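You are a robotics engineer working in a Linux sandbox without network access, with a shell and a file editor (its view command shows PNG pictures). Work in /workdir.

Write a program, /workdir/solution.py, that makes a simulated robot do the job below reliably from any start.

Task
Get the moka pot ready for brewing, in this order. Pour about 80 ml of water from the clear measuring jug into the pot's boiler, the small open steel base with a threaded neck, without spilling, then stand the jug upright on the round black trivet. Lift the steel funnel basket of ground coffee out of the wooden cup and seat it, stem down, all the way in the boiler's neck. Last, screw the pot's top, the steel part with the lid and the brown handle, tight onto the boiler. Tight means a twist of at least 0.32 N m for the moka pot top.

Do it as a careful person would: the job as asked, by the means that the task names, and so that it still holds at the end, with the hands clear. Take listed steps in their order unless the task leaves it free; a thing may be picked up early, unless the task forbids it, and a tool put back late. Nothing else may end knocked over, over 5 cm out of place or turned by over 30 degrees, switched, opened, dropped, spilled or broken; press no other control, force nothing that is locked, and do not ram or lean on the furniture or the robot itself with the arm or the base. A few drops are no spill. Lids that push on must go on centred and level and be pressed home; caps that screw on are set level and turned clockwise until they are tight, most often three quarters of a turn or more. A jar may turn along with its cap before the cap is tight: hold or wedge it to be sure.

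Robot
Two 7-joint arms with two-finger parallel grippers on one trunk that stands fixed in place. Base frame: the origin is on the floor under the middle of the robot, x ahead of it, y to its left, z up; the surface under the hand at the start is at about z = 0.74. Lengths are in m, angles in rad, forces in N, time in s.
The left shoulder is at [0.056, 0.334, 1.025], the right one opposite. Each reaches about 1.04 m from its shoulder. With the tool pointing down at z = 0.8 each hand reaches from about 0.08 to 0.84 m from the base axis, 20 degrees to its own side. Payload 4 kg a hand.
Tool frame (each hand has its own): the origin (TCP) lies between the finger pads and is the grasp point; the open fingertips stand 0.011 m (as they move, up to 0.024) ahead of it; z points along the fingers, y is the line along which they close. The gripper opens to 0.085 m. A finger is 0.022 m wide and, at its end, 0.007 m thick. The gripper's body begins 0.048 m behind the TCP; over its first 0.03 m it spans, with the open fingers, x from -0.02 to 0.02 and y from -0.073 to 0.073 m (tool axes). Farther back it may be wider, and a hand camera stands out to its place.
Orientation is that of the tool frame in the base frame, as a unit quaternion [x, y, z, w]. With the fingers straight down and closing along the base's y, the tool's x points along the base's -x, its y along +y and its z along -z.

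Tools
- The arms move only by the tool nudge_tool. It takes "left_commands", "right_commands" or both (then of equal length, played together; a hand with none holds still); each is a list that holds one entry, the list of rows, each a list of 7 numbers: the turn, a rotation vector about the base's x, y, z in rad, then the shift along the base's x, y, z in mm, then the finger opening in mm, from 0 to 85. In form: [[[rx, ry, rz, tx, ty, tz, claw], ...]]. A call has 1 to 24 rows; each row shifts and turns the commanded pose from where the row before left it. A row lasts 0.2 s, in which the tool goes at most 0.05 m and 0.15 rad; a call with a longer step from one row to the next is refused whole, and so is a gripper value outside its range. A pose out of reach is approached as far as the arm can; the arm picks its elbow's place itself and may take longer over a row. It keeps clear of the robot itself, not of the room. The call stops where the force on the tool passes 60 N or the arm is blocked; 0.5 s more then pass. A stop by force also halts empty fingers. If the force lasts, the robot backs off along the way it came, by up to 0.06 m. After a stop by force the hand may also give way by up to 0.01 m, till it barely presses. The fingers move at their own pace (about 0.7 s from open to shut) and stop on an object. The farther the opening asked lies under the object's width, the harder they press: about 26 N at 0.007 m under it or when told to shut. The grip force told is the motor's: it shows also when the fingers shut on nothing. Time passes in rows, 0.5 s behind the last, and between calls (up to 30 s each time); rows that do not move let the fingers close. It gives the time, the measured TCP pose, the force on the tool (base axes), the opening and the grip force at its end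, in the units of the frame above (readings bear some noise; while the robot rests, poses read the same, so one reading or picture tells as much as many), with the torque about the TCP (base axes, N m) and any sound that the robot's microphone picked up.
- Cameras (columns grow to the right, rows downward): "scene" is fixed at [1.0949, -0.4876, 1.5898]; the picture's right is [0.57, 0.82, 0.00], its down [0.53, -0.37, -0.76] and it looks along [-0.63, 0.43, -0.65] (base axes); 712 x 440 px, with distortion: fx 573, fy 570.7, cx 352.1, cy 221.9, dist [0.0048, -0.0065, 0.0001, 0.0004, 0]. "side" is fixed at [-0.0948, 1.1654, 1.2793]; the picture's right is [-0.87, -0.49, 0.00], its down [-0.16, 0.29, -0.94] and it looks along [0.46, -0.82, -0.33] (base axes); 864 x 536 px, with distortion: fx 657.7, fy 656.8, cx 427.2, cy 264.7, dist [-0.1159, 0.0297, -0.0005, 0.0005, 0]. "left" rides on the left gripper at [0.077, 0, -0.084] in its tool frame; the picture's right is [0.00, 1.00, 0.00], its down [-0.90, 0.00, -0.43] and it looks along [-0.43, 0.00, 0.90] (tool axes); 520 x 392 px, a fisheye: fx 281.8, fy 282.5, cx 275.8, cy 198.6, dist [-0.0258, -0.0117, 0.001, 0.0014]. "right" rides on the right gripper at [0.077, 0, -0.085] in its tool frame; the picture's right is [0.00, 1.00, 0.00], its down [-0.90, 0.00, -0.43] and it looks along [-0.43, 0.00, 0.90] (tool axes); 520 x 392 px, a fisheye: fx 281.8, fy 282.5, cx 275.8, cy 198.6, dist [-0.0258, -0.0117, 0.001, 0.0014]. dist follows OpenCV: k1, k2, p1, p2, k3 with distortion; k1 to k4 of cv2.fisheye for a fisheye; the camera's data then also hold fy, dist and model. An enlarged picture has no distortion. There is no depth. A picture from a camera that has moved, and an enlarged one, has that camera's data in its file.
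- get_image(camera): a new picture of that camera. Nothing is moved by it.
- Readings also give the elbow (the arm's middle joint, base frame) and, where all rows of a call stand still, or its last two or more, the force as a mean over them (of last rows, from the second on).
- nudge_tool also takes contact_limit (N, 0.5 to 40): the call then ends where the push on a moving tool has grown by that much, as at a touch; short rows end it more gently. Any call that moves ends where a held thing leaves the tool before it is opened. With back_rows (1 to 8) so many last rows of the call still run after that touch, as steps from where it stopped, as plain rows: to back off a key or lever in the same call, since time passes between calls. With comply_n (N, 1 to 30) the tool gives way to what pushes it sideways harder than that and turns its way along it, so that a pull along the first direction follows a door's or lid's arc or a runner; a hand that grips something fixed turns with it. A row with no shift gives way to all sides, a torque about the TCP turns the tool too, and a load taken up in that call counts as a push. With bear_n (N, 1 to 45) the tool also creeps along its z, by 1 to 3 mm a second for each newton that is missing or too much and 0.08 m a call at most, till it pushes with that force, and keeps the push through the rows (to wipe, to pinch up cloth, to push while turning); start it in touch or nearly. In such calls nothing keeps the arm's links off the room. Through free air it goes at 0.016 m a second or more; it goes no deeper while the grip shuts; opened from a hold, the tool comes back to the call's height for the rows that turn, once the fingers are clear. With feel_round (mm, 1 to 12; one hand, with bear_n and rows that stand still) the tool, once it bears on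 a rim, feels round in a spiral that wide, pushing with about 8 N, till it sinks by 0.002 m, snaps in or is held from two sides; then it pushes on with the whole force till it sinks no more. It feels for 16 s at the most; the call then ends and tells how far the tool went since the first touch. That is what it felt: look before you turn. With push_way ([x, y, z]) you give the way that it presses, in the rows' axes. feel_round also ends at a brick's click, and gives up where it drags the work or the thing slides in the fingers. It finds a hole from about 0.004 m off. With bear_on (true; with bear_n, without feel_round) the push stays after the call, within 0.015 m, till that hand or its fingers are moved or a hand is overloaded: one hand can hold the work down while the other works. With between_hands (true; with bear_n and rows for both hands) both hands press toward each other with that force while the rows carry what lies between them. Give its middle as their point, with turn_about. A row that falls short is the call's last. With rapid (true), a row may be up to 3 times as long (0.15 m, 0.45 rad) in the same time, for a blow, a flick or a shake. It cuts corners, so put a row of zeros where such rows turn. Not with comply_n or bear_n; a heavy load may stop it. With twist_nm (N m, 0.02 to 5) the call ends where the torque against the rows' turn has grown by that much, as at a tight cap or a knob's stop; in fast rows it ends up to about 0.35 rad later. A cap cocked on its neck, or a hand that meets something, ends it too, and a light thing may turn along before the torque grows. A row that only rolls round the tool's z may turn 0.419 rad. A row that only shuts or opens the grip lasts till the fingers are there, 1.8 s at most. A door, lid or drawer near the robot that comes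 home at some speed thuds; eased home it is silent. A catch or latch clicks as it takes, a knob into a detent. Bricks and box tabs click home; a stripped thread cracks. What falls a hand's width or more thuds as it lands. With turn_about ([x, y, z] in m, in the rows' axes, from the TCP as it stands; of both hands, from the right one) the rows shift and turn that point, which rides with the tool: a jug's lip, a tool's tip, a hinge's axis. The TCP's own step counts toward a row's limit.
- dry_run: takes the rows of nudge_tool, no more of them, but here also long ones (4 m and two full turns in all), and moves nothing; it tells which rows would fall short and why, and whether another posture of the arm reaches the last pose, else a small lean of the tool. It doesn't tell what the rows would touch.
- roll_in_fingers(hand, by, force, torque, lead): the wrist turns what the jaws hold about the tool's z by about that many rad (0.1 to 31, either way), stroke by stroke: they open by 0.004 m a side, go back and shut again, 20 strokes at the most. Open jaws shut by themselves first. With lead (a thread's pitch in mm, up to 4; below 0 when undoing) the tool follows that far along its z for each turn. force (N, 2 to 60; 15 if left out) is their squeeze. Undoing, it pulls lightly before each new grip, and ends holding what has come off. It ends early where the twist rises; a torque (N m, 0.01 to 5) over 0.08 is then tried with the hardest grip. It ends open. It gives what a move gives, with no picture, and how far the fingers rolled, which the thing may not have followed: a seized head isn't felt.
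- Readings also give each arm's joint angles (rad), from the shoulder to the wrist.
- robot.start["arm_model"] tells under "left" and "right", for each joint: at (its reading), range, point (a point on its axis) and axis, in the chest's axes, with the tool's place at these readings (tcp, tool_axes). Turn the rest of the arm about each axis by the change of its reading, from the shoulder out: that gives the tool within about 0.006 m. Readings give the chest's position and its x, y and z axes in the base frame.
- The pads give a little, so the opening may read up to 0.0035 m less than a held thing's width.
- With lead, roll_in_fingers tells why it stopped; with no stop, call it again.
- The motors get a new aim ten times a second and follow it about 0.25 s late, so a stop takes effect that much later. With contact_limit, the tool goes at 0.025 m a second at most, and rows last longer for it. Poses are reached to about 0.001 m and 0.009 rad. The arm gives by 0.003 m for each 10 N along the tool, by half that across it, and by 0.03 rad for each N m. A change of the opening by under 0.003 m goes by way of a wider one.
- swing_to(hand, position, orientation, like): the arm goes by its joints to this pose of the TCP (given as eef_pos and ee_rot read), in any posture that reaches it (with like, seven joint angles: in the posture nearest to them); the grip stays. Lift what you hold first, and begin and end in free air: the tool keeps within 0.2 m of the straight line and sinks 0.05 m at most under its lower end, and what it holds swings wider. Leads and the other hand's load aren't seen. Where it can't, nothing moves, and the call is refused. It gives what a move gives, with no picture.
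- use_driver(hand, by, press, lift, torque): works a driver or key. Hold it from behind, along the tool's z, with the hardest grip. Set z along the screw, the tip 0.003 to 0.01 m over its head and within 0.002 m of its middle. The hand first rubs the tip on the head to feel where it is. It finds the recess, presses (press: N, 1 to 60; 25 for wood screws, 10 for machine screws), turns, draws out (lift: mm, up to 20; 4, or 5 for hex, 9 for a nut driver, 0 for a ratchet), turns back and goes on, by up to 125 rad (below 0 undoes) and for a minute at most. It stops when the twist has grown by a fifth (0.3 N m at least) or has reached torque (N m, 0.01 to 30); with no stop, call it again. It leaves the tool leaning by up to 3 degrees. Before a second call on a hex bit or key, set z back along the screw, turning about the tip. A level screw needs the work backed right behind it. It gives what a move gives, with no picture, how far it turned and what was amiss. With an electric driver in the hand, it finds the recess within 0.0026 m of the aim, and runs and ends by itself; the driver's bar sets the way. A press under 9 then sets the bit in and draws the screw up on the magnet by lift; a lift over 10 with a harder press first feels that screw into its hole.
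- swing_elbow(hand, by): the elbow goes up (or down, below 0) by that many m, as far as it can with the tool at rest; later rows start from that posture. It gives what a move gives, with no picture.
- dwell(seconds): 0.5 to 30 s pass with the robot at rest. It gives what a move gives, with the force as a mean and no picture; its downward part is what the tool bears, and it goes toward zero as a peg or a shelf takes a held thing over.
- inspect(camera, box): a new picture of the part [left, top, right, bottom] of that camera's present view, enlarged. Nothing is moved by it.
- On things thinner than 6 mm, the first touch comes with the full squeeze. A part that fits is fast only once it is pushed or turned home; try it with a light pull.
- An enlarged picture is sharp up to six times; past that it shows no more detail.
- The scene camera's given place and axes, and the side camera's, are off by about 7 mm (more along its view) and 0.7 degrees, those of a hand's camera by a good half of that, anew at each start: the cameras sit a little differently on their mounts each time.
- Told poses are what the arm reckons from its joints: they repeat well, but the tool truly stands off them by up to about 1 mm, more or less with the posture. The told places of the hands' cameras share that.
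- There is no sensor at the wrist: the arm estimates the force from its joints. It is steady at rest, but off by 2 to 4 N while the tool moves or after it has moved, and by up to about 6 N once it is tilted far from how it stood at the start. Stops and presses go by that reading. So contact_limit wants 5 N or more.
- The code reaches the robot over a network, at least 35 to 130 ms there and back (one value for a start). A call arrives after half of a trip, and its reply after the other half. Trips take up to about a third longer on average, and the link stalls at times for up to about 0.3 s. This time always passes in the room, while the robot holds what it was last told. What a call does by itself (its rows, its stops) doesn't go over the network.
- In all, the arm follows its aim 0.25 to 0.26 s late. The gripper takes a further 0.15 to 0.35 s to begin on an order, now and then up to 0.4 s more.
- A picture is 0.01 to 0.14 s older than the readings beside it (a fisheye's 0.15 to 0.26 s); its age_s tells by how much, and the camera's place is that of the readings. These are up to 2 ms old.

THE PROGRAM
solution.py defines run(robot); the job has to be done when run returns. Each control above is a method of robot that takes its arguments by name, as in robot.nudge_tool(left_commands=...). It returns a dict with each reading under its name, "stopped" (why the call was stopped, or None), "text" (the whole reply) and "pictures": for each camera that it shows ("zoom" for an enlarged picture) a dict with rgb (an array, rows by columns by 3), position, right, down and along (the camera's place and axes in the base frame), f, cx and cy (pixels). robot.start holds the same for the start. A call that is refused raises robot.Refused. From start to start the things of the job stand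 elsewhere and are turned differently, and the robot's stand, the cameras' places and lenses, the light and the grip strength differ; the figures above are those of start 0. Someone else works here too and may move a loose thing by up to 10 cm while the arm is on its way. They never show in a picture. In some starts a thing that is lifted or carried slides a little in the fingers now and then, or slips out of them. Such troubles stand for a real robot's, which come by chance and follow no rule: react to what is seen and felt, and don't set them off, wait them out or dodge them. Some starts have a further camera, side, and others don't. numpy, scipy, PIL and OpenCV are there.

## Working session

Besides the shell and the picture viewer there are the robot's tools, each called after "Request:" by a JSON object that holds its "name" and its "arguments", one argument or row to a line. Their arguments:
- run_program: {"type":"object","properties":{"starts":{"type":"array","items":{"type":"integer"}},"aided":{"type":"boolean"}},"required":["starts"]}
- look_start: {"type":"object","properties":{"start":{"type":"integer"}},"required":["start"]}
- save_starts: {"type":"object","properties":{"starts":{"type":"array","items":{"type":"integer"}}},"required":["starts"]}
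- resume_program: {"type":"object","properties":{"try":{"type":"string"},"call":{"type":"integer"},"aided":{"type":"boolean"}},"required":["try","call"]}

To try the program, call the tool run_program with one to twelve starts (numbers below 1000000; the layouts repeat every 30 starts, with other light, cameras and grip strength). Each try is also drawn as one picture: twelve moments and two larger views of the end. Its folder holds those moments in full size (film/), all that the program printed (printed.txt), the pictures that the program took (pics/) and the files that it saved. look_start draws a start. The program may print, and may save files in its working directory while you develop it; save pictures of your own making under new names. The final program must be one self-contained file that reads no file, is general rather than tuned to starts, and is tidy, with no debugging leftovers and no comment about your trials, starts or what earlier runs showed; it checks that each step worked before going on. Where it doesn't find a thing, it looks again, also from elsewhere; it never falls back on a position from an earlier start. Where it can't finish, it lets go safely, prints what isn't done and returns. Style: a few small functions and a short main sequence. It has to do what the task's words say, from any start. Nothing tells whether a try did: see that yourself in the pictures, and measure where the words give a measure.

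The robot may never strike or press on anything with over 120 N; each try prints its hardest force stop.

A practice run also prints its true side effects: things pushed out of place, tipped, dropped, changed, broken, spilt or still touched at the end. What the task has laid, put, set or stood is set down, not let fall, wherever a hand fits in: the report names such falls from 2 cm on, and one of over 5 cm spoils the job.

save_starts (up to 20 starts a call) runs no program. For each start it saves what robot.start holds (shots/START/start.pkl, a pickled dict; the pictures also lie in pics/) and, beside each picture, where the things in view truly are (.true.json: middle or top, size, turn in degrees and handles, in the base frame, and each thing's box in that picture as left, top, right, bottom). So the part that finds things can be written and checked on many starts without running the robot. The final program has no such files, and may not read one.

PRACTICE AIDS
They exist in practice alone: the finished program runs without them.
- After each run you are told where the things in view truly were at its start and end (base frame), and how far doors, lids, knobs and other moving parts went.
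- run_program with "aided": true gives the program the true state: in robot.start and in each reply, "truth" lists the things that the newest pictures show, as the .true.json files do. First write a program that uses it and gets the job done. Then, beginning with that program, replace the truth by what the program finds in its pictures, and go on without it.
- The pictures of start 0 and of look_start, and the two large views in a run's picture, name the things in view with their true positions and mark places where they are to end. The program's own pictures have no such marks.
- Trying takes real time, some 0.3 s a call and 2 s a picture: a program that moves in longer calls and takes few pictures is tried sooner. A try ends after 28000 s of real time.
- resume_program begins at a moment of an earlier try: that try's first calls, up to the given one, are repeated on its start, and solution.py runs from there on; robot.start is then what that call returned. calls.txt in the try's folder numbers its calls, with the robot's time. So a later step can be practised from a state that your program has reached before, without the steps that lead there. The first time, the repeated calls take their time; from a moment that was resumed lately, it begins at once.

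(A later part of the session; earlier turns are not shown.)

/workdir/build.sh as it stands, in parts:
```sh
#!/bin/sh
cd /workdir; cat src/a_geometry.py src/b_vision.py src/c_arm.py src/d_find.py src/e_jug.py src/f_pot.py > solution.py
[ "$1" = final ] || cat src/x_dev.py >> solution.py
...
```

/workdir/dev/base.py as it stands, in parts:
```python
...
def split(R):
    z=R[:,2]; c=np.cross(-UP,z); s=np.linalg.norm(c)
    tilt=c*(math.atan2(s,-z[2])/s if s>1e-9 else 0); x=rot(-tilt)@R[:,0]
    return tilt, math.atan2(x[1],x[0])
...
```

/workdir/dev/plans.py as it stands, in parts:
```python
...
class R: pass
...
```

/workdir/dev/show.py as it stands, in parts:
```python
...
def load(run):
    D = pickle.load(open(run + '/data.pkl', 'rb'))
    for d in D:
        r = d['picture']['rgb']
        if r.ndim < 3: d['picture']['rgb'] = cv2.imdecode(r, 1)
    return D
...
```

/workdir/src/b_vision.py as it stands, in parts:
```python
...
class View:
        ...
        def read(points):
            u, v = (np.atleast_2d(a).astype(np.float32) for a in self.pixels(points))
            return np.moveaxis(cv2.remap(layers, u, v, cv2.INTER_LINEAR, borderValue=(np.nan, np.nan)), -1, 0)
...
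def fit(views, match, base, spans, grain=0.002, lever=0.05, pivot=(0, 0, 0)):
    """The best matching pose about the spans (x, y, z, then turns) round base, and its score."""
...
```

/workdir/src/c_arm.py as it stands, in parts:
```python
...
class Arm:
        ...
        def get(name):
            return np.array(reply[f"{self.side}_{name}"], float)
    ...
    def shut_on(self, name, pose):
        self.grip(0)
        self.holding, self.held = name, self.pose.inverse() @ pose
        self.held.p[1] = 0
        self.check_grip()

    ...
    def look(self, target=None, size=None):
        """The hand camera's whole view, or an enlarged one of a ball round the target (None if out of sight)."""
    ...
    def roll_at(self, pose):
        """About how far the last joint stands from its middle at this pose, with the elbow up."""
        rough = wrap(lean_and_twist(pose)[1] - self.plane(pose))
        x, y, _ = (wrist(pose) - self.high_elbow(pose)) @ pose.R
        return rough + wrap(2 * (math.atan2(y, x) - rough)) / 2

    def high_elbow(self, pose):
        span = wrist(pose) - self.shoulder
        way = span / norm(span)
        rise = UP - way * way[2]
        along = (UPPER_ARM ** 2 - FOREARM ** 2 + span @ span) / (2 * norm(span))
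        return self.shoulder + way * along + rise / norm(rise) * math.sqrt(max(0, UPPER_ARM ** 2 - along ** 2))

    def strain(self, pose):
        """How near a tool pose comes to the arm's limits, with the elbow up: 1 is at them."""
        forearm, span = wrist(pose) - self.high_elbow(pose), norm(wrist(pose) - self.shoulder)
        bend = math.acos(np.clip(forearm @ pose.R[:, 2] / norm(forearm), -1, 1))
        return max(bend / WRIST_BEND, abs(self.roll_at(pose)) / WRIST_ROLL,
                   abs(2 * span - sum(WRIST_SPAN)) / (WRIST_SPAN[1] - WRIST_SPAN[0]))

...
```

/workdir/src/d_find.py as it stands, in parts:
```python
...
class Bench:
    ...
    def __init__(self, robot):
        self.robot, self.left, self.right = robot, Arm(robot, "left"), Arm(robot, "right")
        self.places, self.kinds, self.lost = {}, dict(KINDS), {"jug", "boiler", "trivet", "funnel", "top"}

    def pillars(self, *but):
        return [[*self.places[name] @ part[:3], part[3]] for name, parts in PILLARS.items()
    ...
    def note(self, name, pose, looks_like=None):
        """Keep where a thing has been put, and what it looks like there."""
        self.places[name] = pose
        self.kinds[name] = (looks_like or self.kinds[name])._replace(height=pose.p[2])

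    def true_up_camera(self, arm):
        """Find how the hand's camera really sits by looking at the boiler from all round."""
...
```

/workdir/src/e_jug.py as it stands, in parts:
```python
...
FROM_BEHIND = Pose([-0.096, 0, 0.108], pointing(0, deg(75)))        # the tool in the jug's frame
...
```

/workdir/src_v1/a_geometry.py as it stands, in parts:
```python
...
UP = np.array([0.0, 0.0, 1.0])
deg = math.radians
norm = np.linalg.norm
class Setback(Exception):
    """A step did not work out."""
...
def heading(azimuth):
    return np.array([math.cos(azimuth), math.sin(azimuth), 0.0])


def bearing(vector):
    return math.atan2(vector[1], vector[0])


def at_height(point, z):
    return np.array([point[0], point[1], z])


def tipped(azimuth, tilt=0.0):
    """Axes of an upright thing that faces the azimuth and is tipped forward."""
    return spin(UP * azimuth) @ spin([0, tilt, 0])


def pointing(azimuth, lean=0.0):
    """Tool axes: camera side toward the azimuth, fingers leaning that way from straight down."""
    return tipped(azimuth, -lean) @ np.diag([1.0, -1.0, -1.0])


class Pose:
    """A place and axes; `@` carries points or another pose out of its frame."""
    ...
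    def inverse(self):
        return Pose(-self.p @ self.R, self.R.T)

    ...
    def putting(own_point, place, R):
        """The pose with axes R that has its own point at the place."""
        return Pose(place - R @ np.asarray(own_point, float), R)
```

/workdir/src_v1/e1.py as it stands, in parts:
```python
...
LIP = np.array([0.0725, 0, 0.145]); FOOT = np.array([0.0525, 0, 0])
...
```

```bash
cd /workdir; cat src/f_pot.py; cat src/x_dev.py
```

```text
# ---------------------------------------------------------------- the funnel

FLANGE_IN_TOOL = np.array([-0.005, 0, 0.0155])
FUNNEL_BALLS = np.array([[0, 0, -0.01, 0.03], [0, 0, -0.05, 0.008]])


def funnel_grasp(bench, funnel):
    """A slanting pinch on the flange's edge, with both fingertips above the cup."""
    pillars = bench.pillars("funnel")
    grasps = [Pose.putting(FLANGE_IN_TOOL, funnel.p, funnel.R @ pointing(azimuth, deg(lean)))
              for azimuth in np.radians(np.arange(-180, 180, 6)) for lean in (45, 57, 69)]
    return min(grasps, key=lambda grasp: bench.right.burden([grasp, grasp + UP * 0.07], pillars)
               + (grasp.R[2, 1] / 0.08) ** 2 + (grasp.R[2, 2] + 0.7) ** 2)


def see_held_funnel(arm):
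    arm.check_grip()
    view = arm.look(arm.load().p, 0.045)
    seen, score = settle_funnel(view, fit([view], match_funnel, arm.load(), [0.008, 0.008, 0.008, 0, 0, 0])[0])
    if score < 0.45:
        raise Setback("cannot make out the funnel in the hand")
    arm.held = arm.pose.inverse() @ seen


def take_funnel(bench):
    arm = bench.right
    arm.opening = 66.0

    def lookout(funnel):
        grasp = funnel_grasp(bench, funnel)
        return grasp + (0.07 * UP - 0.04 * grasp.R[:, 2])
    funnel = bench.close_in(arm, "funnel", lookout)
    bench.scan(arm, arm.look(), "jar", funnel.p, [0.14, 0.14])
    grasp = funnel_grasp(bench, funnel)
    arm.fly(grasp + UP * 0.02, floor=0.9, step=0.02)
    arm.go(grasp, step=0.004, contact_limit=12)
    arm.shut_on("funnel", funnel)
    out = arm.pose + funnel.R[:, 2] * 0.02
    arm.go(out, out + UP * 0.05, step=0.01)
    see_held_funnel(arm)


def levelled(arm, place, azimuth):
    """The tool pose, fingers toward the azimuth, that has the held funnel upright at the place."""
    return arm.placing(Pose(place, tipped(azimuth - bearing(arm.held.R[0] + arm.held.R[2]))))


def plan_funnel(bench, neck):
    """Which way the fingers are to point at the boiler, and from where the camera sees it past the funnel."""
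    arm, pillars = bench.right, bench.pillars("boiler", "funnel")

    def lookout(azimuth):
        return levelled(arm, neck.p + 0.075 * UP - 0.14 * heading(azimuth), azimuth)

    def cost(azimuth):
        hand = [lookout(azimuth), levelled(arm, neck.p, azimuth)]
        return (arm.burden(hand, pillars) + crowding([hand[0] @ arm.held], FUNNEL_BALLS, pillars)
                + 0.03 * abs(wrap(azimuth - deg(60))))
    azimuth = min(np.radians(np.arange(-180, 180, 10)), key=cost)
    return azimuth, lookout(azimuth)


def seat_funnel(bench):
    arm = bench.right
    if not arm.holding:
        take_funnel(bench)
    neck = bench.close_in(arm, "boiler", lambda neck: plan_funnel(bench, neck)[1], step=0.025, turn=0.08)
    azimuth = plan_funnel(bench, neck)[0]

    def over(lift):
        return levelled(arm, neck.p + UP * lift, azimuth)
    see_held_funnel(arm)
    arm.go(over(0.075), step=0.015)
    arm.go(over(0.04), step=0.005, contact_limit=10)
    see_held_funnel(arm)
    touched = arm.move(over(0.035), over(-0.004), step=0.002, contact_limit=10)
    arm.check_grip()
    print("flange above neck", touched, arm.load().p - neck.p)
    if not touched or arm.load().p[2] > neck.p[2] + 0.012:
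        arm.move(over(0.075), step=0.01)
        raise Setback("the funnel does not go into the boiler's neck")
    arm.move(arm.pose + UP * 0.001)
    arm.let_go(66, arm.pose + UP * 0.07)
    bench.note("funnel", neck + UP * 0.002)
    bench.refind(arm, "funnel")
    funnel = bench.places["funnel"]
    print("seated", funnel.p - neck.p, funnel.R[:, 2])
    if norm(funnel.p - neck.p) > 0.008 or funnel.R[2, 2] < math.cos(deg(6)):
        raise Setback("the funnel does not sit in the boiler's neck")
    bench.note("boiler", Pose(at_height(bench.places.pop("funnel").p, neck.p[2] + 0.001)),
               KINDS["funnel"]._replace(settle=None))


# ---------------------------------------------------------------- the top

PINCH_DEPTH, SCREWED_HEIGHT = 0.01, 0.079       # the pinch under the lid; the lid over the boiler's neck
STROKE, PRESS, TIGHT = 2.6, 45.0, 0.37          # the last joint's way to either side; N; N m as the wrist reads it
TOP_BALLS = np.array([[0, 0, -0.045, 0.08]])


def over_lid(arm, place, roll):
    """The tool upright at the pinch on a lid at the place, with the last joint at the roll."""
    pinch = Pose(place - PINCH_DEPTH * UP, pointing(0))
    return Pose(pinch.p, pointing(arm.plane(pinch) + roll))


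def pinch_top(bench, arm):
    """Pinch the top across its lid, clear of the handle and the spout, with room to turn it clockwise."""
    arm.opening = 85.0

    def grasp(top):
        grasps = [Pose(top.p - PINCH_DEPTH * UP, top.R @ pointing(azimuth + deg(skew)))
                  for azimuth in (0, math.pi) for skew in (0, -20, 20)]
        return min(grasps, key=lambda pose: abs(arm.roll_at(pose) - 1.8) + 1.5 * abs(pose.R[:, 0] @ top.R[:, 1]))

    def lookout(top):
        R, across = grasp(top).R, heading(arm.plane(grasp(top)) - math.pi / 2)
        return min((Pose(top.p + UP * 0.12, spin(deg(lean) * across) @ R) for lean in (0, 15)), key=arm.strain)
    top = bench.close_in(arm, "top", lookout, floor=0.97)
    arm.fly(grasp(top) + UP * 0.045, floor=0.9, step=0.02)
    arm.go(grasp(top), step=0.004, contact_limit=12)
    arm.shut_on("top", Pose(top.p, tipped(bearing(arm.pose.R[:, 0]))))
    return top


def see_held_top(arm):
    arm.check_grip()
    view = arm.look(arm.load().p, 0.06)
    seen, score = fit([view], match_held_top, arm.load(), [0.008, 0.002, 0.014, 0, 0, 0], 0.0015)
    if score < 0.35:
        raise Setback("cannot make out the top in the hand")
    if norm(seen.p - arm.load().p) > 0.0025:
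        arm.held = arm.pose.inverse() @ seen


def take_top(bench, arm):
    pinch_top(bench, arm)
    arm.go(arm.pose + UP * 0.015, step=0.005)
    see_held_top(arm)


def set_top_down(bench, arm):
    """Stand the top on a free spot of the table that both hands reach."""
    def cost(place):
        return (sum(hand.strain(over_lid(hand, place, 0)) for hand in (bench.left, bench.right))
                + crowding([Pose(place)], TOP_BALLS, bench.pillars("top")))
    place = min((np.array([x, y, TABLE + LID_HEIGHT]) for x in np.arange(0.32, 0.47, 0.035)
                 for y in np.arange(-0.25, 0.26, 0.05)), key=cost)
    upright = Pose(place, over_lid(arm, place, 0).R @ arm.held.R)
    arm.fly(arm.placing(upright + UP * 0.025), step=0.025)
    arm.move(arm.placing(upright + UP * -0.015), step=0.003, contact_limit=10)
    arm.move(arm.pose + UP * 0.002)
    bench.note("top", upright)
    arm.let_go(85, arm.pose + UP * 0.08)


def top_lookout(bench, arm, neck):
    """From where the camera sees the boiler past the held top."""
    pillars, lid = bench.pillars("top", "boiler"), neck.p + UP * (LID_HEIGHT + 0.03)

    def cost(pose):
        return (arm.burden([pose], pillars) + crowding([pose @ arm.held], TOP_BALLS, pillars)
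                + 0.1 * abs(STROKE - arm.roll_at(pose)))
    return min((over_lid(arm, lid, roll) @ Pose(shift) for roll in np.linspace(-1, STROKE, 10)
                for shift in ([-0.08, -0.07, 0], [-0.08, 0.07, 0], [-0.14, 0, 0])), key=cost)


def set_top_on(bench, arm):
    """Lower the top over the boiler's neck and press it onto the thread; says whether it went on."""
    neck = bench.close_in(arm, "boiler", lambda neck: top_lookout(bench, arm, neck), step=0.025, turn=0.12)

    def over(lift):
        lid = neck.p + UP * (LID_HEIGHT + lift)
        return arm.placing(Pose(lid, over_lid(arm, lid, STROKE).R @ arm.held.R))
    see_held_top(arm)
    arm.fly(over(0.015), floor=0, step=0.015, turn=0.12)
    see_held_top(arm)
    touched = arm.move(over(0.012), over(-0.016), step=0.002, contact_limit=10)
    print("touch", arm.load().p - neck.p)
    for search in ({}, {"feel_round": 4}) if touched else ():
        arm.send([np.zeros(6)] * 3, bear_n=10, **search)
        see_held_top(arm)
        print("seat", arm.load().p - neck.p)
        if abs(arm.load().p[2] - neck.p[2] - SCREWED_HEIGHT - 0.003) < 0.005:
            return True
    arm.move(over(0.03), step=0.01)
    return False


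def put_top_on(bench):
    """Set the top on the boiler with the hand that can turn it there, the other one passing it if need be."""
    arm, other = bench.right, bench.left
    if arm.strain(over_lid(arm, bench.places["boiler"].p + UP * LID_HEIGHT, 0)) > 0.88:
        arm, other = other, arm
    if not (arm.holding or other.holding) and arm.strain(over_lid(arm, bench.places["top"].p, 0)) > 0.88:
        take_top(bench, other)
    if other.holding:
        set_top_down(bench, other)
    other.rest()
    if not arm.holding:
        take_top(bench, arm)
    if not set_top_on(bench, arm):
        set_top_down(bench, arm)
        raise Setback("the top does not go onto the boiler's neck")
    bench.screwer, bench.turned = arm, 0.0


def stroke(bench, arm):
    """Turn the top clockwise as far as the wrist goes, pressing so that the table holds the boiler; True if tight."""
    twists = []
    while arm.roll > 0.2 - STROKE:
        start, press = arm.pose, PRESS if bench.turned > 1.2 else 15
        arm.send([[0, 0, -0.1, 0, 0, 0]] * 4, bear_n=press)
        bench.turned += wrap(bearing(start.R[:, 0]) - bearing(arm.pose.R[:, 0]))
        twists.append(arm.torque[2])
        print("twist", round(bench.turned, 1), arm.pose.p, arm.force, arm.torque[2], arm.roll)
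        arm.check_grip()
        if len(twists) > 3 and np.mean(twists[-3:]) > TIGHT:
            return True
    return False


def screw_top(bench):
    arm, height = bench.screwer, bench.places["boiler"].p[2] + SCREWED_HEIGHT
    for _ in range(5):
        if not arm.holding:
            pinch_top(bench, arm)
        tight = stroke(bench, arm)
        bench.note("top", Pose(at_height(arm.pose.p, height), tipped(bearing(arm.pose.R[:, 0]))))
        arm.let_go(85, arm.pose + UP * 0.06)
        if tight:
            return
    raise Setback("the top does not come tight")


# ---------------------------------------------------------------- the job

def clear_hands(bench):
    """Open the hands that hold nothing and lift them off whatever they were at."""
    for arm in (bench.left, bench.right):
        if arm.holding and abs(arm.width - PINCH_WIDTHS[arm.holding]) > 0.006:
            arm.holding = None
        if not arm.holding:
            arm.let_go(85, Pose(at_height(arm.pose.p, max(arm.pose.p[2], 0.95)), arm.pose.R))


def put_back(bench, arm):
    """Stand what the hand holds where it came from, or the top on a free spot."""
    if arm.holding == "jug":
        set_jug_down(bench, bench.places["jug"])
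    elif arm.holding == "funnel":
        home = arm.placing(bench.places["funnel"])
        arm.fly(home + UP * 0.07, step=0.025)
        arm.move(home, step=0.003, contact_limit=10)
        arm.let_go(66, arm.pose + UP * 0.07)
    elif arm.holding == "top":
        set_top_down(bench, arm)


def attempt(bench, step, tries=5):
    """Do a step, looking for what is missing and beginning anew after a setback; says whether it is done."""
    for _ in range(tries):
        try:
            if bench.lost:
                bench.survey()
            step(bench)
            return True
        except (Setback, bench.robot.Refused) as setback:
            print("Setback:", setback)
            clear_hands(bench)
    return False


def leave(bench):
    for arm in (bench.left, bench.right):
        attempt(bench, lambda bench: (put_back(bench, arm), arm.rest()), 2)


STEPS = [
    ("finding the things", lambda bench: bench.true_up_camera(bench.left)),
    ("finding the things", lambda bench: bench.true_up_camera(bench.right)),
    ("pouring the water", pour_water),
    ("standing the jug on the trivet", stand_jug),
    ("seating the funnel", seat_funnel),
    ("setting the top on", put_top_on),
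    ("screwing the top tight", screw_top),
]


def run(robot):
    bench, steps = Bench(robot), list(STEPS)
    while steps and attempt(bench, steps[0][1]):
        steps.pop(0)
    bench.lost.clear()
    leave(bench)
    print("Not done: " + ", ".join(name for name, _ in steps) if steps else "The moka pot is ready.")


# ---------------------------------------------------------------- dev helpers
import pickle, sys, builtins, traceback
np.set_printoptions(precision=4, suppress=True, linewidth=200)
LAST, DATA, LOG = {}, [], open('log.txt', 'w')
def say(*a): builtins.print(f"[{LAST.get('n')}]", *a, file=LOG, flush=True)
def print(*a): say('PRINT', *a)
def mm(v): return np.round(np.asarray(v) * 1000, 1)
def true_jug():
    t = LAST['measuring jug']; c = np.array(t['centre']); az = deg(t['yaw'] + 180)
    return Pose.putting([-0.0145, 0, 0.0725], c, tipped(az, deg(t['tilt'])))
def true_place(name):
    try:
        if name == 'jug': return true_jug().p
        if name == 'boiler': return at_height(LAST['moka boiler neck']['top'], 0.803)
        if name == 'trivet': return at_height(LAST['trivet']['centre'], 0.754)
        if name == 'top': t = LAST['moka pot top']; return np.array(t['centre']) + 0.019 * heading(deg(t['yaw'])) + UP * 0.045
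        if name == 'funnel': return np.array(LAST['coffee funnel basket']['centre']) + [0.005, 0.003, 0.027]
        if name == 'jar': return at_height(LAST['jar lid']['centre'], 0.871)
    except KeyError: return np.full(3, np.nan)
_call = Arm.call
def _logged(self, tool, **a):
    o = _call(self, tool, **a); LAST['n'] = LAST.get('n', 0) + 1
    for t in o.get('truth', []):
        if 'centre' in t or t['name'] == 'moka boiler neck':
            old = LAST.get(t['name'])
            if old and 'centre' in t and self.opening > 0 and norm(np.subtract(old['centre'], t['centre'])) > 0.008 and LAST['bench'].right.opening > 0: say('MOVED', t['name'], old['centre'], old.get('yaw'), t['centre'], t.get('yaw'), t.get('tilt'))
            LAST[t['name']] = t
    if o.get('stopped'): say('  ! STOPPED', self.side, tool, o['stopped'][:110])
    extra = [l for l in o['text'].split('\n') if not l.startswith(('left', 'right', 'chest', 'clock', 'stops so', 'stopped'))]
    if extra and tool not in ('inspect', 'get_image'): say('  >', str(extra)[:200])
    if tool in ('inspect', 'get_image'):
        st = [f.name for f in traceback.extract_stack()[:-2] if f.name not in ('_w', '_logged', '<listcomp>')][-3:]
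        pic = dict(list(o['pictures'].values())[0]); pic['rgb'] = cv2.imencode('.png', pic['rgb'])[1]
        DATA.append(dict(n=LAST['n'], tag=st, side=self.side, tool=(self.pose.p, self.pose.R), mount=(self.mount.p, self.mount.R), picture=pic, truth={k: v for k, v in LAST.items() if k not in ('n', 'bench')}))
    return o
Arm.call = _logged
def spy(owner, name, after):
    f = owner[name] if isinstance(owner, dict) else getattr(owner, name)
    def _w(*a, **k):
        r = f(*a, **k)
        try: after(r, *a)
        except Exception as e: say('spy failed', name, repr(e))
        return r
    owner.__setitem__(name, _w) if isinstance(owner, dict) else setattr(owner, name, _w)
G = globals()
spy(G, 'fit', lambda r, *a: LAST.__setitem__('score', (LAST.get('score', [])[-2:] + [round(float(r[1]), 2)])))
spy(Bench, '__init__', lambda r, b, *a: LAST.__setitem__('bench', b))
spy(Bench, 'confirm', lambda r, b, arm, name, place: say('confirm', arm.side[0], name, r, LAST.pop('score', None), 'err', mm((b.places[name].p if r else place) - true_place(name)), round(math.degrees(bearing(b.places[name].R[:, 0]))) if r else '', np.round((b.places[name].p if r else place)[:2], 3)))
spy(G, 'true_mount', lambda r, *a: say('mount', mm(r[0].p), Rotation.from_matrix(r[0].R).as_rotvec(degrees=True).round(2), mm(r[1])))
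def _jug(r, arm, old):
    j = arm.pose @ r.inverse(); d = r @ FROM_BEHIND.inverse()
    say('jug in hand', 'same' if r is old else 'NEW', LAST.pop('score', [0])[-1], 'sag', round(-Rotation.from_matrix(d.R).as_rotvec(degrees=True)[1], 1), mm(r.p - FROM_BEHIND.p), 'tilt', round(math.degrees(math.acos(j.R[2, 2])), 1), *(('true', LAST['measuring jug']['tilt'], 'lip err', mm(j @ LIP - true_jug() @ LIP)) if 'measuring jug' in LAST else ()))
spy(G, 'jug_in_hand', _jug)
spy(G, 'millilitres', lambda r, *a: say('  ml', r and round(r, 1), LAST.pop('score', [0])[-1]))
def _funnel(r, arm, old):
    f = arm.pose @ r; t = LAST.get('coffee funnel basket')
    say('funnel in hand', LAST.pop('score', [0])[-1], mm(r.p), r.R[:, 2].round(3), 'tilt', round(math.degrees(math.acos(f.R[2, 2])), 1), *(('true', t['tilt'], 'err', mm(f @ [0, 0, -0.029] - t['centre'])) if t else ()))
spy(G, 'funnel_in_hand', _funnel)
spy(Arm, 'fly', lambda r, arm, goal, *a: say('fly', arm.side[0], goal.p.round(3), 'strain', round(arm.strain(goal), 2), 'roll', round(arm.roll_at(goal), 2), round(arm.roll, 2), 'elbow', round(arm.high_elbow(goal)[2] - arm.elbow[2], 3)))
_run = run
def run(robot):
    try: _run(robot)
    except Exception:
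        say(traceback.format_exc()); builtins.print('CRASH', traceback.format_exc()[-300:])
    finally: pickle.dump(DATA, open('data.pkl', 'wb'))
```

```bash
cd /workdir; rm -f src/e1.py src/e2.py; python - <<'EOF'
import re
p='src/f_pot.py'; s=open(p).read()
s=s.replace('''    arm.shut_on("top", Pose(top.p, tipped(bearing(arm.pose.R[:, 0]))))
    return top
''','''    arm.shut_on("top", top)
''')
s=s.replace('''    view = arm.look(arm.load().p, 0.06)
    seen, score = fit([view], match_held_top, arm.load(), [0.008, 0.002, 0.014, 0, 0, 0], 0.0015)
    if score < 0.35:
        raise Setback("cannot make out the top in the hand")
    if norm(seen.p - arm.load().p) > 0.0025:
        arm.held = arm.pose.inverse() @ seen
''','''    lid = arm.pose @ Pose(arm.held.p, pointing(0))
    seen, score = fit([arm.look(lid.p, 0.06)], match_held_top, lid, [0.008, 0.002, 0.014, 0, 0, 0], 0.0015)
    if score < 0.35:
        raise Setback("cannot make out the top in the hand")
    if norm(seen.p - lid.p) > 0.0025:
        arm.held.p = arm.pose.inverse() @ seen.p
''')
s=s.replace('''        bench.note("top", Pose(at_height(arm.pose.p, height), tipped(bearing(arm.pose.R[:, 0]))))
''','''        bench.note("top", Pose(at_height(arm.pose.p, height), tipped(bearing(arm.load().R[:, 0]))))
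''')
s=s.replace('''    ("finding the things", lambda bench: bench.true_up_camera(bench.left)),
    ("finding the things", lambda bench: bench.true_up_camera(bench.right)),
''','''    ("checking the left camera", lambda bench: bench.true_up_camera(bench.left)),
    ("checking the right camera", lambda bench: bench.true_up_camera(bench.right)),
''')
open(p,'w').write(s)
p='src/d_find.py'; s=open(p).read()
s=s.replace('''{"jug", "boiler", "trivet", "funnel", "top"}
''','''{"jug", "boiler", "trivet", "funnel", "top"}
        self.screwer, self.turned = self.right, 0.0      # the hand that screws the top on, and how far it has
''')
open(p,'w').write(s)
EOF
cat > src/x_dev.py <<'EOF'


# ---------------------------------------------------------------- dev helpers
import pickle, sys, builtins, traceback, time
np.set_printoptions(precision=4, suppress=True, linewidth=200)
LAST, DATA, LOG = {}, [], open('log.txt', 'w')
T0 = time.time()
def say(*a): builtins.print(f"[{LAST.get('n')}]", *a, file=LOG, flush=True)
def print(*a):
    say('PRINT', *a)
    if str(a[0]).startswith(('Setback', 'Not done', 'The ')): builtins.print(*a)
def mm(v): return np.round(np.asarray(v) * 1000, 1)
def true_jug():
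    t = LAST['measuring jug']; c = np.array(t['centre']); az = deg(t['yaw'] + 180)
    return Pose.putting([-0.0145, 0, 0.0725], c, tipped(az, deg(t['tilt'])))
def true_place(name):
    try:
        if name == 'jug': return true_jug().p
        if name == 'boiler': return at_height(LAST['moka boiler neck']['top'], 0.803)
        if name == 'trivet': return at_height(LAST['trivet']['centre'], 0.754)
        if name == 'top': t = LAST['moka pot top']; return np.array(t['centre']) + 0.019 * heading(deg(t['yaw'])) + UP * 0.045
        if name == 'funnel': return np.array(LAST['coffee funnel basket']['centre']) + [0.005, 0.003, 0.027]
        if name == 'jar': return at_height(LAST['jar lid']['centre'], 0.871)
    except KeyError: return np.full(3, np.nan)
TRUE_NAMES = {'jug': ('measuring jug',), 'funnel': ('coffee funnel basket',), 'top': ('moka pot top',)}
_call = Arm.call
def _logged(self, tool, **a):
    t0 = time.time()
    o = _call(self, tool, **a); LAST['n'] = LAST.get('n', 0) + 1
    LAST['clock'] = o.get('clock', LAST.get('clock'))
    spent = LAST.setdefault('spent', {}); spent[tool] = np.add(spent.get(tool, 0), [1, time.time() - t0])
    b = LAST['bench']
    for arm in (b.left, b.right):
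        for n in TRUE_NAMES.get(arm.holding, ()): LAST.setdefault('touched', set()).add(n)
    for t in o.get('truth', []):
        if 'centre' in t or t['name'] == 'moka boiler neck':
            old = LAST.get(t['name'])
            if old and 'centre' in t and norm(np.subtract(old['centre'], t['centre'])) > 0.006 and t['name'] not in LAST.get('touched', ()): say('MOVED', t['name'], old['centre'], old.get('yaw'), t['centre'], t.get('yaw'), t.get('tilt'))
            LAST[t['name']] = t; LAST.get('touched', set()).discard(t['name'])
    if o.get('stopped'): say('  ! STOPPED', self.side, tool, o['stopped'][:110])
    extra = [l for l in o['text'].split('\n') if not l.startswith(('left', 'right', 'chest', 'clock', 'stops so', 'stopped'))]
    if extra and tool not in ('inspect', 'get_image', 'swing_elbow'): say('  >', str(extra)[:200])
    if tool in ('inspect', 'get_image'):
        st = [f.name for f in traceback.extract_stack()[:-2] if f.name not in ('_w', '_logged', '<listcomp>')][-3:]
        pic = dict(list(o['pictures'].values())[0]); pic['rgb'] = cv2.imencode('.png', pic['rgb'])[1]
        DATA.append(dict(n=LAST['n'], tag=st, side=self.side, tool=(self.pose.p, self.pose.R), mount=(self.mount.p, self.mount.R), held=(self.held.p.copy(), self.held.R), picture=pic, truth={k: v for k, v in LAST.items() if isinstance(v, dict) and 'name' in v}))
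    return o
Arm.call = _logged
def spy(owner, name, after, before=None):
    f = owner[name] if isinstance(owner, dict) else getattr(owner, name)
    def _w(*a, **k):
        if before: before(*a)
        r = f(*a, **k)
        try: after(r, *a)
        except Exception as e: say('spy failed', name, repr(e))
        return r
    owner.__setitem__(name, _w) if isinstance(owner, dict) else setattr(owner, name, _w)
G = globals()
spy(G, 'fit', lambda r, *a: (LAST.__setitem__('score', (LAST.get('score', [])[-2:] + [round(float(r[1]), 2)])), LAST.__setitem__('fit', r[0])))
spy(Bench, '__init__', lambda r, b, *a: LAST.__setitem__('bench', b))
spy(Bench, 'confirm', lambda r, b, arm, name, place: say('confirm', arm.side[0], name, r, LAST.pop('score', None), 'err', mm((b.places[name].p if r else place) - true_place(name)), round(math.degrees(bearing(b.places[name].R[:, 0]))) if r else '', np.round((b.places[name].p if r else place)[:2], 3)))
spy(G, 'true_mount', lambda r, *a: say('mount', mm(r[0].p), Rotation.from_matrix(r[0].R).as_rotvec(degrees=True).round(2), mm(r[1])))
def _keep(arm, *a): LAST['held'] = (arm.held.p.copy(), arm.held.R.copy())
def _same(arm): return 'same' if np.allclose(arm.held.p, LAST['held'][0]) else 'NEW'
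def _jug(r, arm, *a):
    j = LAST['fit']; r = (arm.pose.inverse() @ j).inverse(); d = r @ FROM_BEHIND.inverse()
    say('jug in hand', _same(arm), len(a), LAST.pop('score', [0])[-1], 'sag', round(-Rotation.from_matrix(d.R).as_rotvec(degrees=True)[1], 1), mm(r.p - FROM_BEHIND.p), 'tilt', round(math.degrees(math.acos(j.R[2, 2])), 1), *(('true', LAST['measuring jug']['tilt'], 'lip err', mm(j @ LIP - true_jug() @ LIP), 'used', mm(arm.load() @ LIP - true_jug() @ LIP)) if 'measuring jug' in LAST else ()))
spy(G, 'see_held_jug', _jug, _keep)
spy(G, 'millilitres', lambda r, *a: say('  ml', round(r, 1), LAST.pop('score', [0])[-1], 't', LAST['clock']))
def _funnel(r, arm):
    f = arm.load(); r = arm.held; t = LAST.get('coffee funnel basket')
    say('funnel in hand', LAST.pop('score', [0])[-1], mm(r.p), r.R[:, 2].round(3), 'tilt', round(math.degrees(math.acos(f.R[2, 2])), 1), *(('true', t['tilt'], 'err', mm(f @ [0, 0, -0.029] - t['centre'])) if t else ()))
spy(G, 'see_held_funnel', _funnel)
def _top(r, arm):
    t = LAST.get('moka pot top')
    say('top in hand', _same(arm), LAST.pop('score', [0])[-1], mm(arm.pose.inverse() @ LAST['fit'].p), 'w', arm.width, *(('true tilt', t['tilt'], 'err', mm(arm.load().p - true_place('top'))) if t else ()))
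spy(G, 'see_held_top', _top, _keep)
spy(Arm, 'fly', lambda r, arm, goal, *a: say('fly', arm.side[0], goal.p.round(3), 'strain', round(arm.strain(goal), 2), 'roll', round(arm.roll_at(goal), 2), round(arm.roll, 2), 'elbow', round(arm.high_elbow(goal)[2] - arm.elbow[2], 3)))
spy(G, 'attempt', lambda r, *a: say('==== step', r, 'clock', LAST.get('clock'), 'wall', round(time.time() - T0)))
_run = run
def run(robot):
    try: _run(robot)
    except Exception:
        say(traceback.format_exc()); builtins.print('CRASH', traceback.format_exc()[-300:])
    finally:
        say('spent', LAST.get('spent'), 'cpu', time.process_time())
        pickle.dump(DATA, open('data.pkl', 'wb'))
EOF
./build.sh; cat dev/plans.py; cat dev/log.sh; cat dev/show.py
```

```text
"""Offline check of the planners on all 30 layouts."""
import sys,pickle,time; sys.path.insert(0,'dev')
exec(''.join(open(f'src/{f}.py').read() for f in 'a_geometry b_vision c_arm d_find e_jug f_pot'.split()))
from truths import layout
from v1 import true_places
np.set_printoptions(precision=3,suppress=True,linewidth=200)
class R: pass
def bench_for(s):
    r=R(); r.start=pickle.load(open(f'shots/{s}/start.pkl','rb')); b=Bench(r)
    T=layout(s); P,az=true_places(T)
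    b.places={k:Pose(v) for k,v in P.items()}; b.places['jug']=Pose(P['jug'],tipped(az)); b.places['top']=Pose(P['top'],tipped(deg(90)))
    return b
if __name__=='__main__':
  for s in range(30):
    b=bench_for(s); t=time.time(); jug=b.places['jug']; line=f'{s:2d} jug {jug.p[:2]} az {math.degrees(bearing(jug.R[:,0])):5.0f} pick {pick_burden(b,jug):6.1f}'
    if pick_burden(b,jug)>1.0:
        hand=plan_turn(b,jug); end=hand[-1]@(jug.inverse()@hand[0]).inverse()
        line+=f' turn->{math.degrees(bearing(end.R[:,0])):4.0f} shift {norm(end.p-jug.p):.2f} cost {b.right.burden(hand,b.pillars("jug")):.1f} strain {max(map(b.right.strain,hand)):.2f} pick {pick_burden(b,end):.1f}'
    else: line+=' '*52
    az,watch=plan_pour(b); neck=b.places['boiler'].p
    hands=[pouring(neck,az,deg(k))@FROM_BEHIND for k in (30,50,70)]
    line+=f' | pour {math.degrees(az):4.0f} {b.right.burden(hands,b.pillars("jug","boiler")):.1f} watch {b.left.burden([watch],b.pillars("jug","boiler")):.1f}'
    if 'trivet' in b.places:
        j=plan_stand(b,b.places['trivet']); line+=f' | stand {math.degrees(bearing(j.R[:,0])):4.0f} {pick_burden(b,j):.1f} {b.right.burden([waiting(j)@FROM_BEHIND]):.1f} gap {norm((j.p-neck)[:2]):.2f}'
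    print(line,f'{time.time()-t:.1f}s')
#!/bin/sh
# log.sh RUN [grep -v pattern]
for d in runs/$1*; do echo "== $d"; grep -v "ml 0.0\|hand same\|${2:-@@@}" $d/log.txt | cut -c1-170; done
"""show.py RUNGLOB COLS WIDTH [filter: tag substring or n1-n2]  -> /tmp/m.png"""
import sys, glob, pickle, cv2, numpy as np
def load(run):
    D = pickle.load(open(run + '/data.pkl', 'rb'))
    for d in D:
        r = d['picture']['rgb']
        if r.ndim < 3: d['picture']['rgb'] = cv2.imdecode(r, 1)
    return D
def montage(ims, cols, w, out='/tmp/m.png'):
    H = max(int(i.shape[0] * w / i.shape[1]) for i, _ in ims); H = min(H, w)
    rows = (len(ims) + cols - 1) // cols
    M = np.zeros((rows * H, cols * w, 3), np.uint8)
    for k, (i, label) in enumerate(ims):
        s = min(w / i.shape[1], H / i.shape[0])
        i = cv2.resize(i[..., ::-1], None, fx=s, fy=s, interpolation=cv2.INTER_AREA if s < 1 else cv2.INTER_CUBIC)[:H, :w].copy()
        cv2.putText(i, label, (3, 13), 0, 0.42, (0, 255, 255), 1)
        M[k // cols * H:k // cols * H + i.shape[0], k % cols * w:k % cols * w + i.shape[1]] = i
    cv2.imwrite(out, M)
if __name__ == '__main__':
    ims = []
    for run in sorted(glob.glob('runs/' + sys.argv[1] + '*')):
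        for d in load(run):
            keep = len(sys.argv) < 5
            for f in sys.argv[4:]:
                if f[0].isdigit():
                    a, b = (f.split('-') * 2)[:2]; keep |= int(a) <= d['n'] <= int(b)
                else: keep |= f in '/'.join(d['tag'])
            if keep: ims.append((d['picture']['rgb'], f"{run.split('start')[1]}:{d['n']} {d['side'][0]} {d['tag'][-2]}"))
    print(len(ims)); montage(ims, int(sys.argv[2]), int(sys.argv[3]))
```

Request:
{"name": "run_program", "arguments": {
  "starts": [4],
  "aided": true
}}

```text
start 4: the program ran to its end; ended at 94 s after 64 calls; force stops 0; side effects: none; picture: runs/021_start4/film.png
truly, at the start (base frame, m): measuring jug middle [0.378, -0.146, 0.812], turned 171.0 degrees; moka boiler middle [0.32, 0.078, 0.771], turned 41.0 degrees; trivet top [0.317, 0.404, 0.754], turned 149.0 degrees; coffee funnel basket middle [0.742, 0.104, 0.8], turned -33.0 degrees; moka boiler neck top [0.318, 0.076, 0.746], turned 168.0 degrees; moka pot lid middle [0.53, -0.15, 0.836], turned to -0.0 degrees (shut 0.0, open 112.0); moka pot top middle [0.53, -0.131, 0.787], turned -90.0 degrees; jar lid middle [0.731, 0.208, 0.863], turned 8.0 degrees; trivet middle [0.317, 0.404, 0.747], turned 149.0 degrees; steel measuring spoon middle [0.537, -0.332, 0.743], turned 75.0 degrees; coffee bean jar middle [0.731, 0.208, 0.805], turned 8.0 degrees; tall tumbler middle [0.71, -0.31, 0.798], turned -90.0 degrees; wooden grounds cup middle [0.737, 0.101, 0.778], turned -70.0 degrees
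truly, at the end (base frame, m): measuring jug middle [0.378, -0.146, 0.812], turned 171.0 degrees; moka boiler middle [0.32, 0.078, 0.771], turned 41.0 degrees; trivet top [0.317, 0.404, 0.754], turned 149.0 degrees; coffee funnel basket middle [0.742, 0.104, 0.8], turned -33.0 degrees; moka boiler neck top [0.318, 0.076, 0.746], turned 168.0 degrees; frother switch middle [0.525, -0.56, 0.769], slid to 0.0 (shut 0.0, open 0.008)
truly, parts that move: moka pot lid turns from 0 (shut) to 112 (open) degrees: -0 at the start, -0 to -0 on the way, -0 at the end; frother switch slides from 0 (shut) to 8 (open) mm: 0 at the start, 0 to 0 on the way, 0 at the end
Setback: the left hand did not get where it should (out of reach)
Setback: the left hand did not get where it should (out of reach)
Setback: the left hand did not get where it should (out of reach)
Setback: the left hand did not get where it should (out of reach)
Setback: the left hand did not get where it should (out of reach)
Not done: checking the left camera, checking the right camera, pouring the water, standing the jug on the trivet, seating the funnel, setting the top on, screwing the top tight
```

```bash
cd /workdir; dev/log.sh 021; cat runs/021_start4/calls.txt | head -40 | cut -c1-200; diff <(sed -n '/def true_up_camera/,/^$/p' src_v1/d_find.py) <(sed -n '/def true_up_camera/,/^$/p' src/d_find.py); grep -n "def fly" -A22 src_v1/c_arm.py;  grep -n "def go" -A12 src_v1/c_arm.py
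```

```text
== runs/021_start4
[2] fly r [ 0.29  -0.28   1.193] strain 0.71 roll -0.42 0.02 elbow 0.011
[4] confirm r boiler True [0.72] err [-0.9  7.  -0. ] 0 [0.317 0.083]
[5] confirm r jug True [0.66, 0.83, 0.86] err [-0.7  5.4  0.1] -9 [ 0.392 -0.143]
[6] confirm r top True [0.84, 0.73] err [nan nan nan] 95 [ 0.529 -0.146]
[8] fly l [0.29  0.26  1.193] strain 0.72 roll 0.55 0.9 elbow 0.012
[10] confirm l trivet True [0.86] err [3.  2.4 0. ] 0 [0.32  0.406]
[11] fly l [0.599 0.16  1.188] strain 0.55 roll 0.48 0.22 elbow 0.006
[13] confirm l funnel True [0.59, 0.87] err [2.  1.1 4.1] -1 [0.749 0.108]
[15] fly l [0.36 0.6  1.18] strain 0.77 roll -1.34 -1.21 elbow 0.004
[16] fly r [ 0.36 -0.6   1.18] strain 0.77 roll 1.34 1.46 elbow 0.002
[18] fly l [0.259 0.137 0.965] strain 0.53 roll -1.61 -3.06 elbow 0.241
[21] PRINT Setback: the left hand did not get where it should (out of reach)
[27] fly l [0.259 0.137 0.965] strain 0.53 roll -1.61 -3.05 elbow 0.242
[30] PRINT Setback: the left hand did not get where it should (out of reach)
[36] fly l [0.259 0.137 0.965] strain 0.53 roll -1.61 -3.05 elbow 0.24
[39] PRINT Setback: the left hand did not get where it should (out of reach)
[45] fly l [0.259 0.137 0.965] strain 0.53 roll -1.61 -3.05 elbow 0.241
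[48] PRINT Setback: the left hand did not get where it should (out of reach)
[54] fly l [0.259 0.137 0.965] strain 0.53 roll -1.61 -3.05 elbow 0.238
[57] PRINT Setback: the left hand did not get where it should (out of reach)
[61] ==== step False clock 87.4 wall 127
[63] fly l [0.36 0.6  1.18] strain 0.77 roll -1.34 -1.3 elbow 0.001
[63] ==== step True clock 91.7 wall 133
[64] fly r [ 0.36 -0.6   1.18] strain 0.77 roll 1.34 1.47 elbow 0.002
[64] ==== step True clock 94.0 wall 136
[64] PRINT Not done: checking the left camera, checking the right camera, pouring the water, standing the jug on the trivet, seating the funnel, setting the top on, screw
[64] spent {'nudge_tool': array([ 45.    , 100.6308]), 'get_image': array([3.    , 5.3857]), 'inspect': array([10.    , 17.6153]), 'swing_elbow': array([6.    , 9.6755])}
1 5.4 s nudge_tool
2 8.1 s nudge_tool
3 8.2 s get_image
4 8.5 s inspect
5 9.3 s inspect
6 9.6 s inspect
7 15.2 s nudge_tool
8 17.9 s nudge_tool
9 18.0 s get_image
10 18.5 s inspect
11 22.1 s nudge_tool
12 22.1 s get_image
13 22.5 s inspect
14 27.8 s nudge_tool
15 29.7 s swing_elbow
16 33.2 s nudge_tool
17 38.1 s nudge_tool
18 39.0 s swing_elbow
19 39.0 s inspect
20 41.8 s nudge_tool
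21 42.6 s nudge_tool
22 43.3 s nudge_tool
23 44.3 s nudge_tool
24 45.0 s nudge_tool
25 46.0 s nudge_tool
26 48.3 s nudge_tool
27 49.2 s swing_elbow
28 49.2 s inspect
29 52.1 s nudge_tool
30 52.8 s nudge_tool
31 53.5 s nudge_tool
32 54.5 s nudge_tool
33 55.2 s nudge_tool
34 56.2 s nudge_tool
35 58.5 s nudge_tool
36 59.4 s swing_elbow
37 59.4 s inspect
38 62.2 s nudge_tool
39 63.0 s nudge_tool
40 63.7 s nudge_tool
3,16c3,14
<         for _ in range(3):
<             views, necks = [], []
<             for twist, distance, aside in ((-100, 0.27, 20), (-60, 0.42, 0), (0, 0.27, -20), (60, 0.42, -20),
<                                            (100, 0.27, 20), (40, 0.3, 0)):
<                 neck = self.places["boiler"].p
<                 sight = spin([deg(aside), 0, 0]) @ spin([0, deg(8), 0]) @ GAZE
<                 facing = pointing(bearing(neck - arm.shoulder) + deg(twist), deg(20))
<                 arm.fly(min((viewpoint(neck, distance, spin(deg(lean) * heading(deg(way))) @ facing, sight)
<                              for lean, way in [(0, 0)] + [(l, w) for l in (12, 24) for w in range(0, 360, 45)]),
<                             key=lambda pose: arm.burden([pose], self.pillars())), floor=0.98)
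<                 view = arm.look(neck, 0.05)
<                 pose, score = fit([view], match_neck, Pose(neck), [0.016, 0.016, 0.004, 0, 0, 0])
<                 if score < 0.45 and self.refind(arm, "boiler") > 0.02:
<                     break
---
>         views, necks = [], []
>         for twist, distance, aside in ((-100, 0.27, 20), (-60, 0.42, 0), (0, 0.27, -20), (60, 0.42, -20),
>                                        (100, 0.27, 20), (40, 0.3, 0)):
>             neck = self.places["boiler"].p
>             sight = spin([deg(aside), 0, 0]) @ spin([0, deg(8), 0]) @ GAZE
>             facing = pointing(bearing(neck - arm.shoulder) + deg(twist), deg(20))
>             leans = [deg(lean) * heading(deg(way)) for lean in (0, 12, 24) for way in range(0, 360, 45)]
>             arm.fly(min((viewpoint(neck, distance, spin(lean) @ facing, sight) for lean in leans),
>                         key=lambda pose: arm.burden([pose], self.pillars())), floor=0.98)
>             view = arm.look(neck, 0.05)
>             pose, score = fit([view], match_neck, Pose(neck), [0.016, 0.016, 0.004, 0, 0, 0])
>             if score > 0.4:
18,24c16,23
<             else:
<                 mount, miss = true_mount(views, necks)
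<                 if miss < 0.0025:
<                     arm.mount = mount
<                     self.refind(arm, "boiler")
<                     return
<         raise Setback("could not true up the hand's camera")
---
>             elif self.refind(arm, "boiler") > 0.02:
>                 raise Setback("the boiler has moved")
>         mount, miss = true_mount(views, necks) if len(views) > 4 else (None, math.inf)
>         if miss > 0.002:
>             raise Setback(f"the {arm.side} camera's views of the boiler do not agree")
>         arm.mount = mount
>         self.refind(arm, "boiler")
>         arm.rest()
62:    def fly(self, goal, floor=CRUISE, **pace):
63-        """Rise to the floor height as far as the reach allows, cross over, and come down to the goal."""
64-        def raised(pose):
65-            higher = [pose + UP * lift for lift in np.arange(floor - pose.p[2], 0, -0.01)]
66-            return next((high for high in higher if self.strain(high) < max(0.95, self.strain(pose))), pose)
67-        start, end = raised(self.pose), raised(goal)
68-        (lean0, twist0), (lean1, _) = lean_and_twist(start), lean_and_twist(end)
69-        facing = self.plane(start) + self.roll
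70-        twist0, twist1 = facing + wrap(twist0 - facing), self.plane(end) + self.roll_at(end)
71-        between = [Pose(start.p + (end.p - start.p) * u,
72-                        spin(lean0 + (lean1 - lean0) * u) @ pointing(twist0 + (twist1 - twist0) * u))
73-                   for u in np.linspace(0, 1, 7)]
74-        self.go(*between, goal, **pace)
75-        self.raise_elbow()
76-
77-    def raise_elbow(self):
78-        sunk = self.high_elbow(self.pose)[2] - self.elbow[2]
79-        if sunk > 0.02:
80-            self.call("swing_elbow", hand=self.side, by=float(sunk))
81-
82-    def rest(self, floor=CRUISE):
83-        """Go out of the way, to where the camera overlooks this side of the table."""
84-        self.fly(Pose([0.36, -0.6 * self.sign, 1.18], pointing(deg(20) * self.sign, deg(22))), floor)
54:    def go(self, *poses, **pace):
55-        """A move that has to arrive."""
56-        stopped = self.move(*poses, **pace)
57-        if not stopped and apart(self.pose, poses[-1]) > 0.003:
58-            stopped = self.move(poses[-1], **pace)
59-        if stopped or apart(self.pose, poses[-1]) > 0.01:
60-            raise Setback(f"the {self.side} hand did not get where it should ({stopped or 'out of reach'})")
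61-
62-    def fly(self, goal, floor=CRUISE, **pace):
63-        """Rise to the floor height as far as the reach allows, cross over, and come down to the goal."""
64-        def raised(pose):
65-            higher = [pose + UP * lift for lift in np.arange(floor - pose.p[2], 0, -0.01)]
66-            return next((high for high in higher if self.strain(high) < max(0.95, self.strain(pose))), pose)
```

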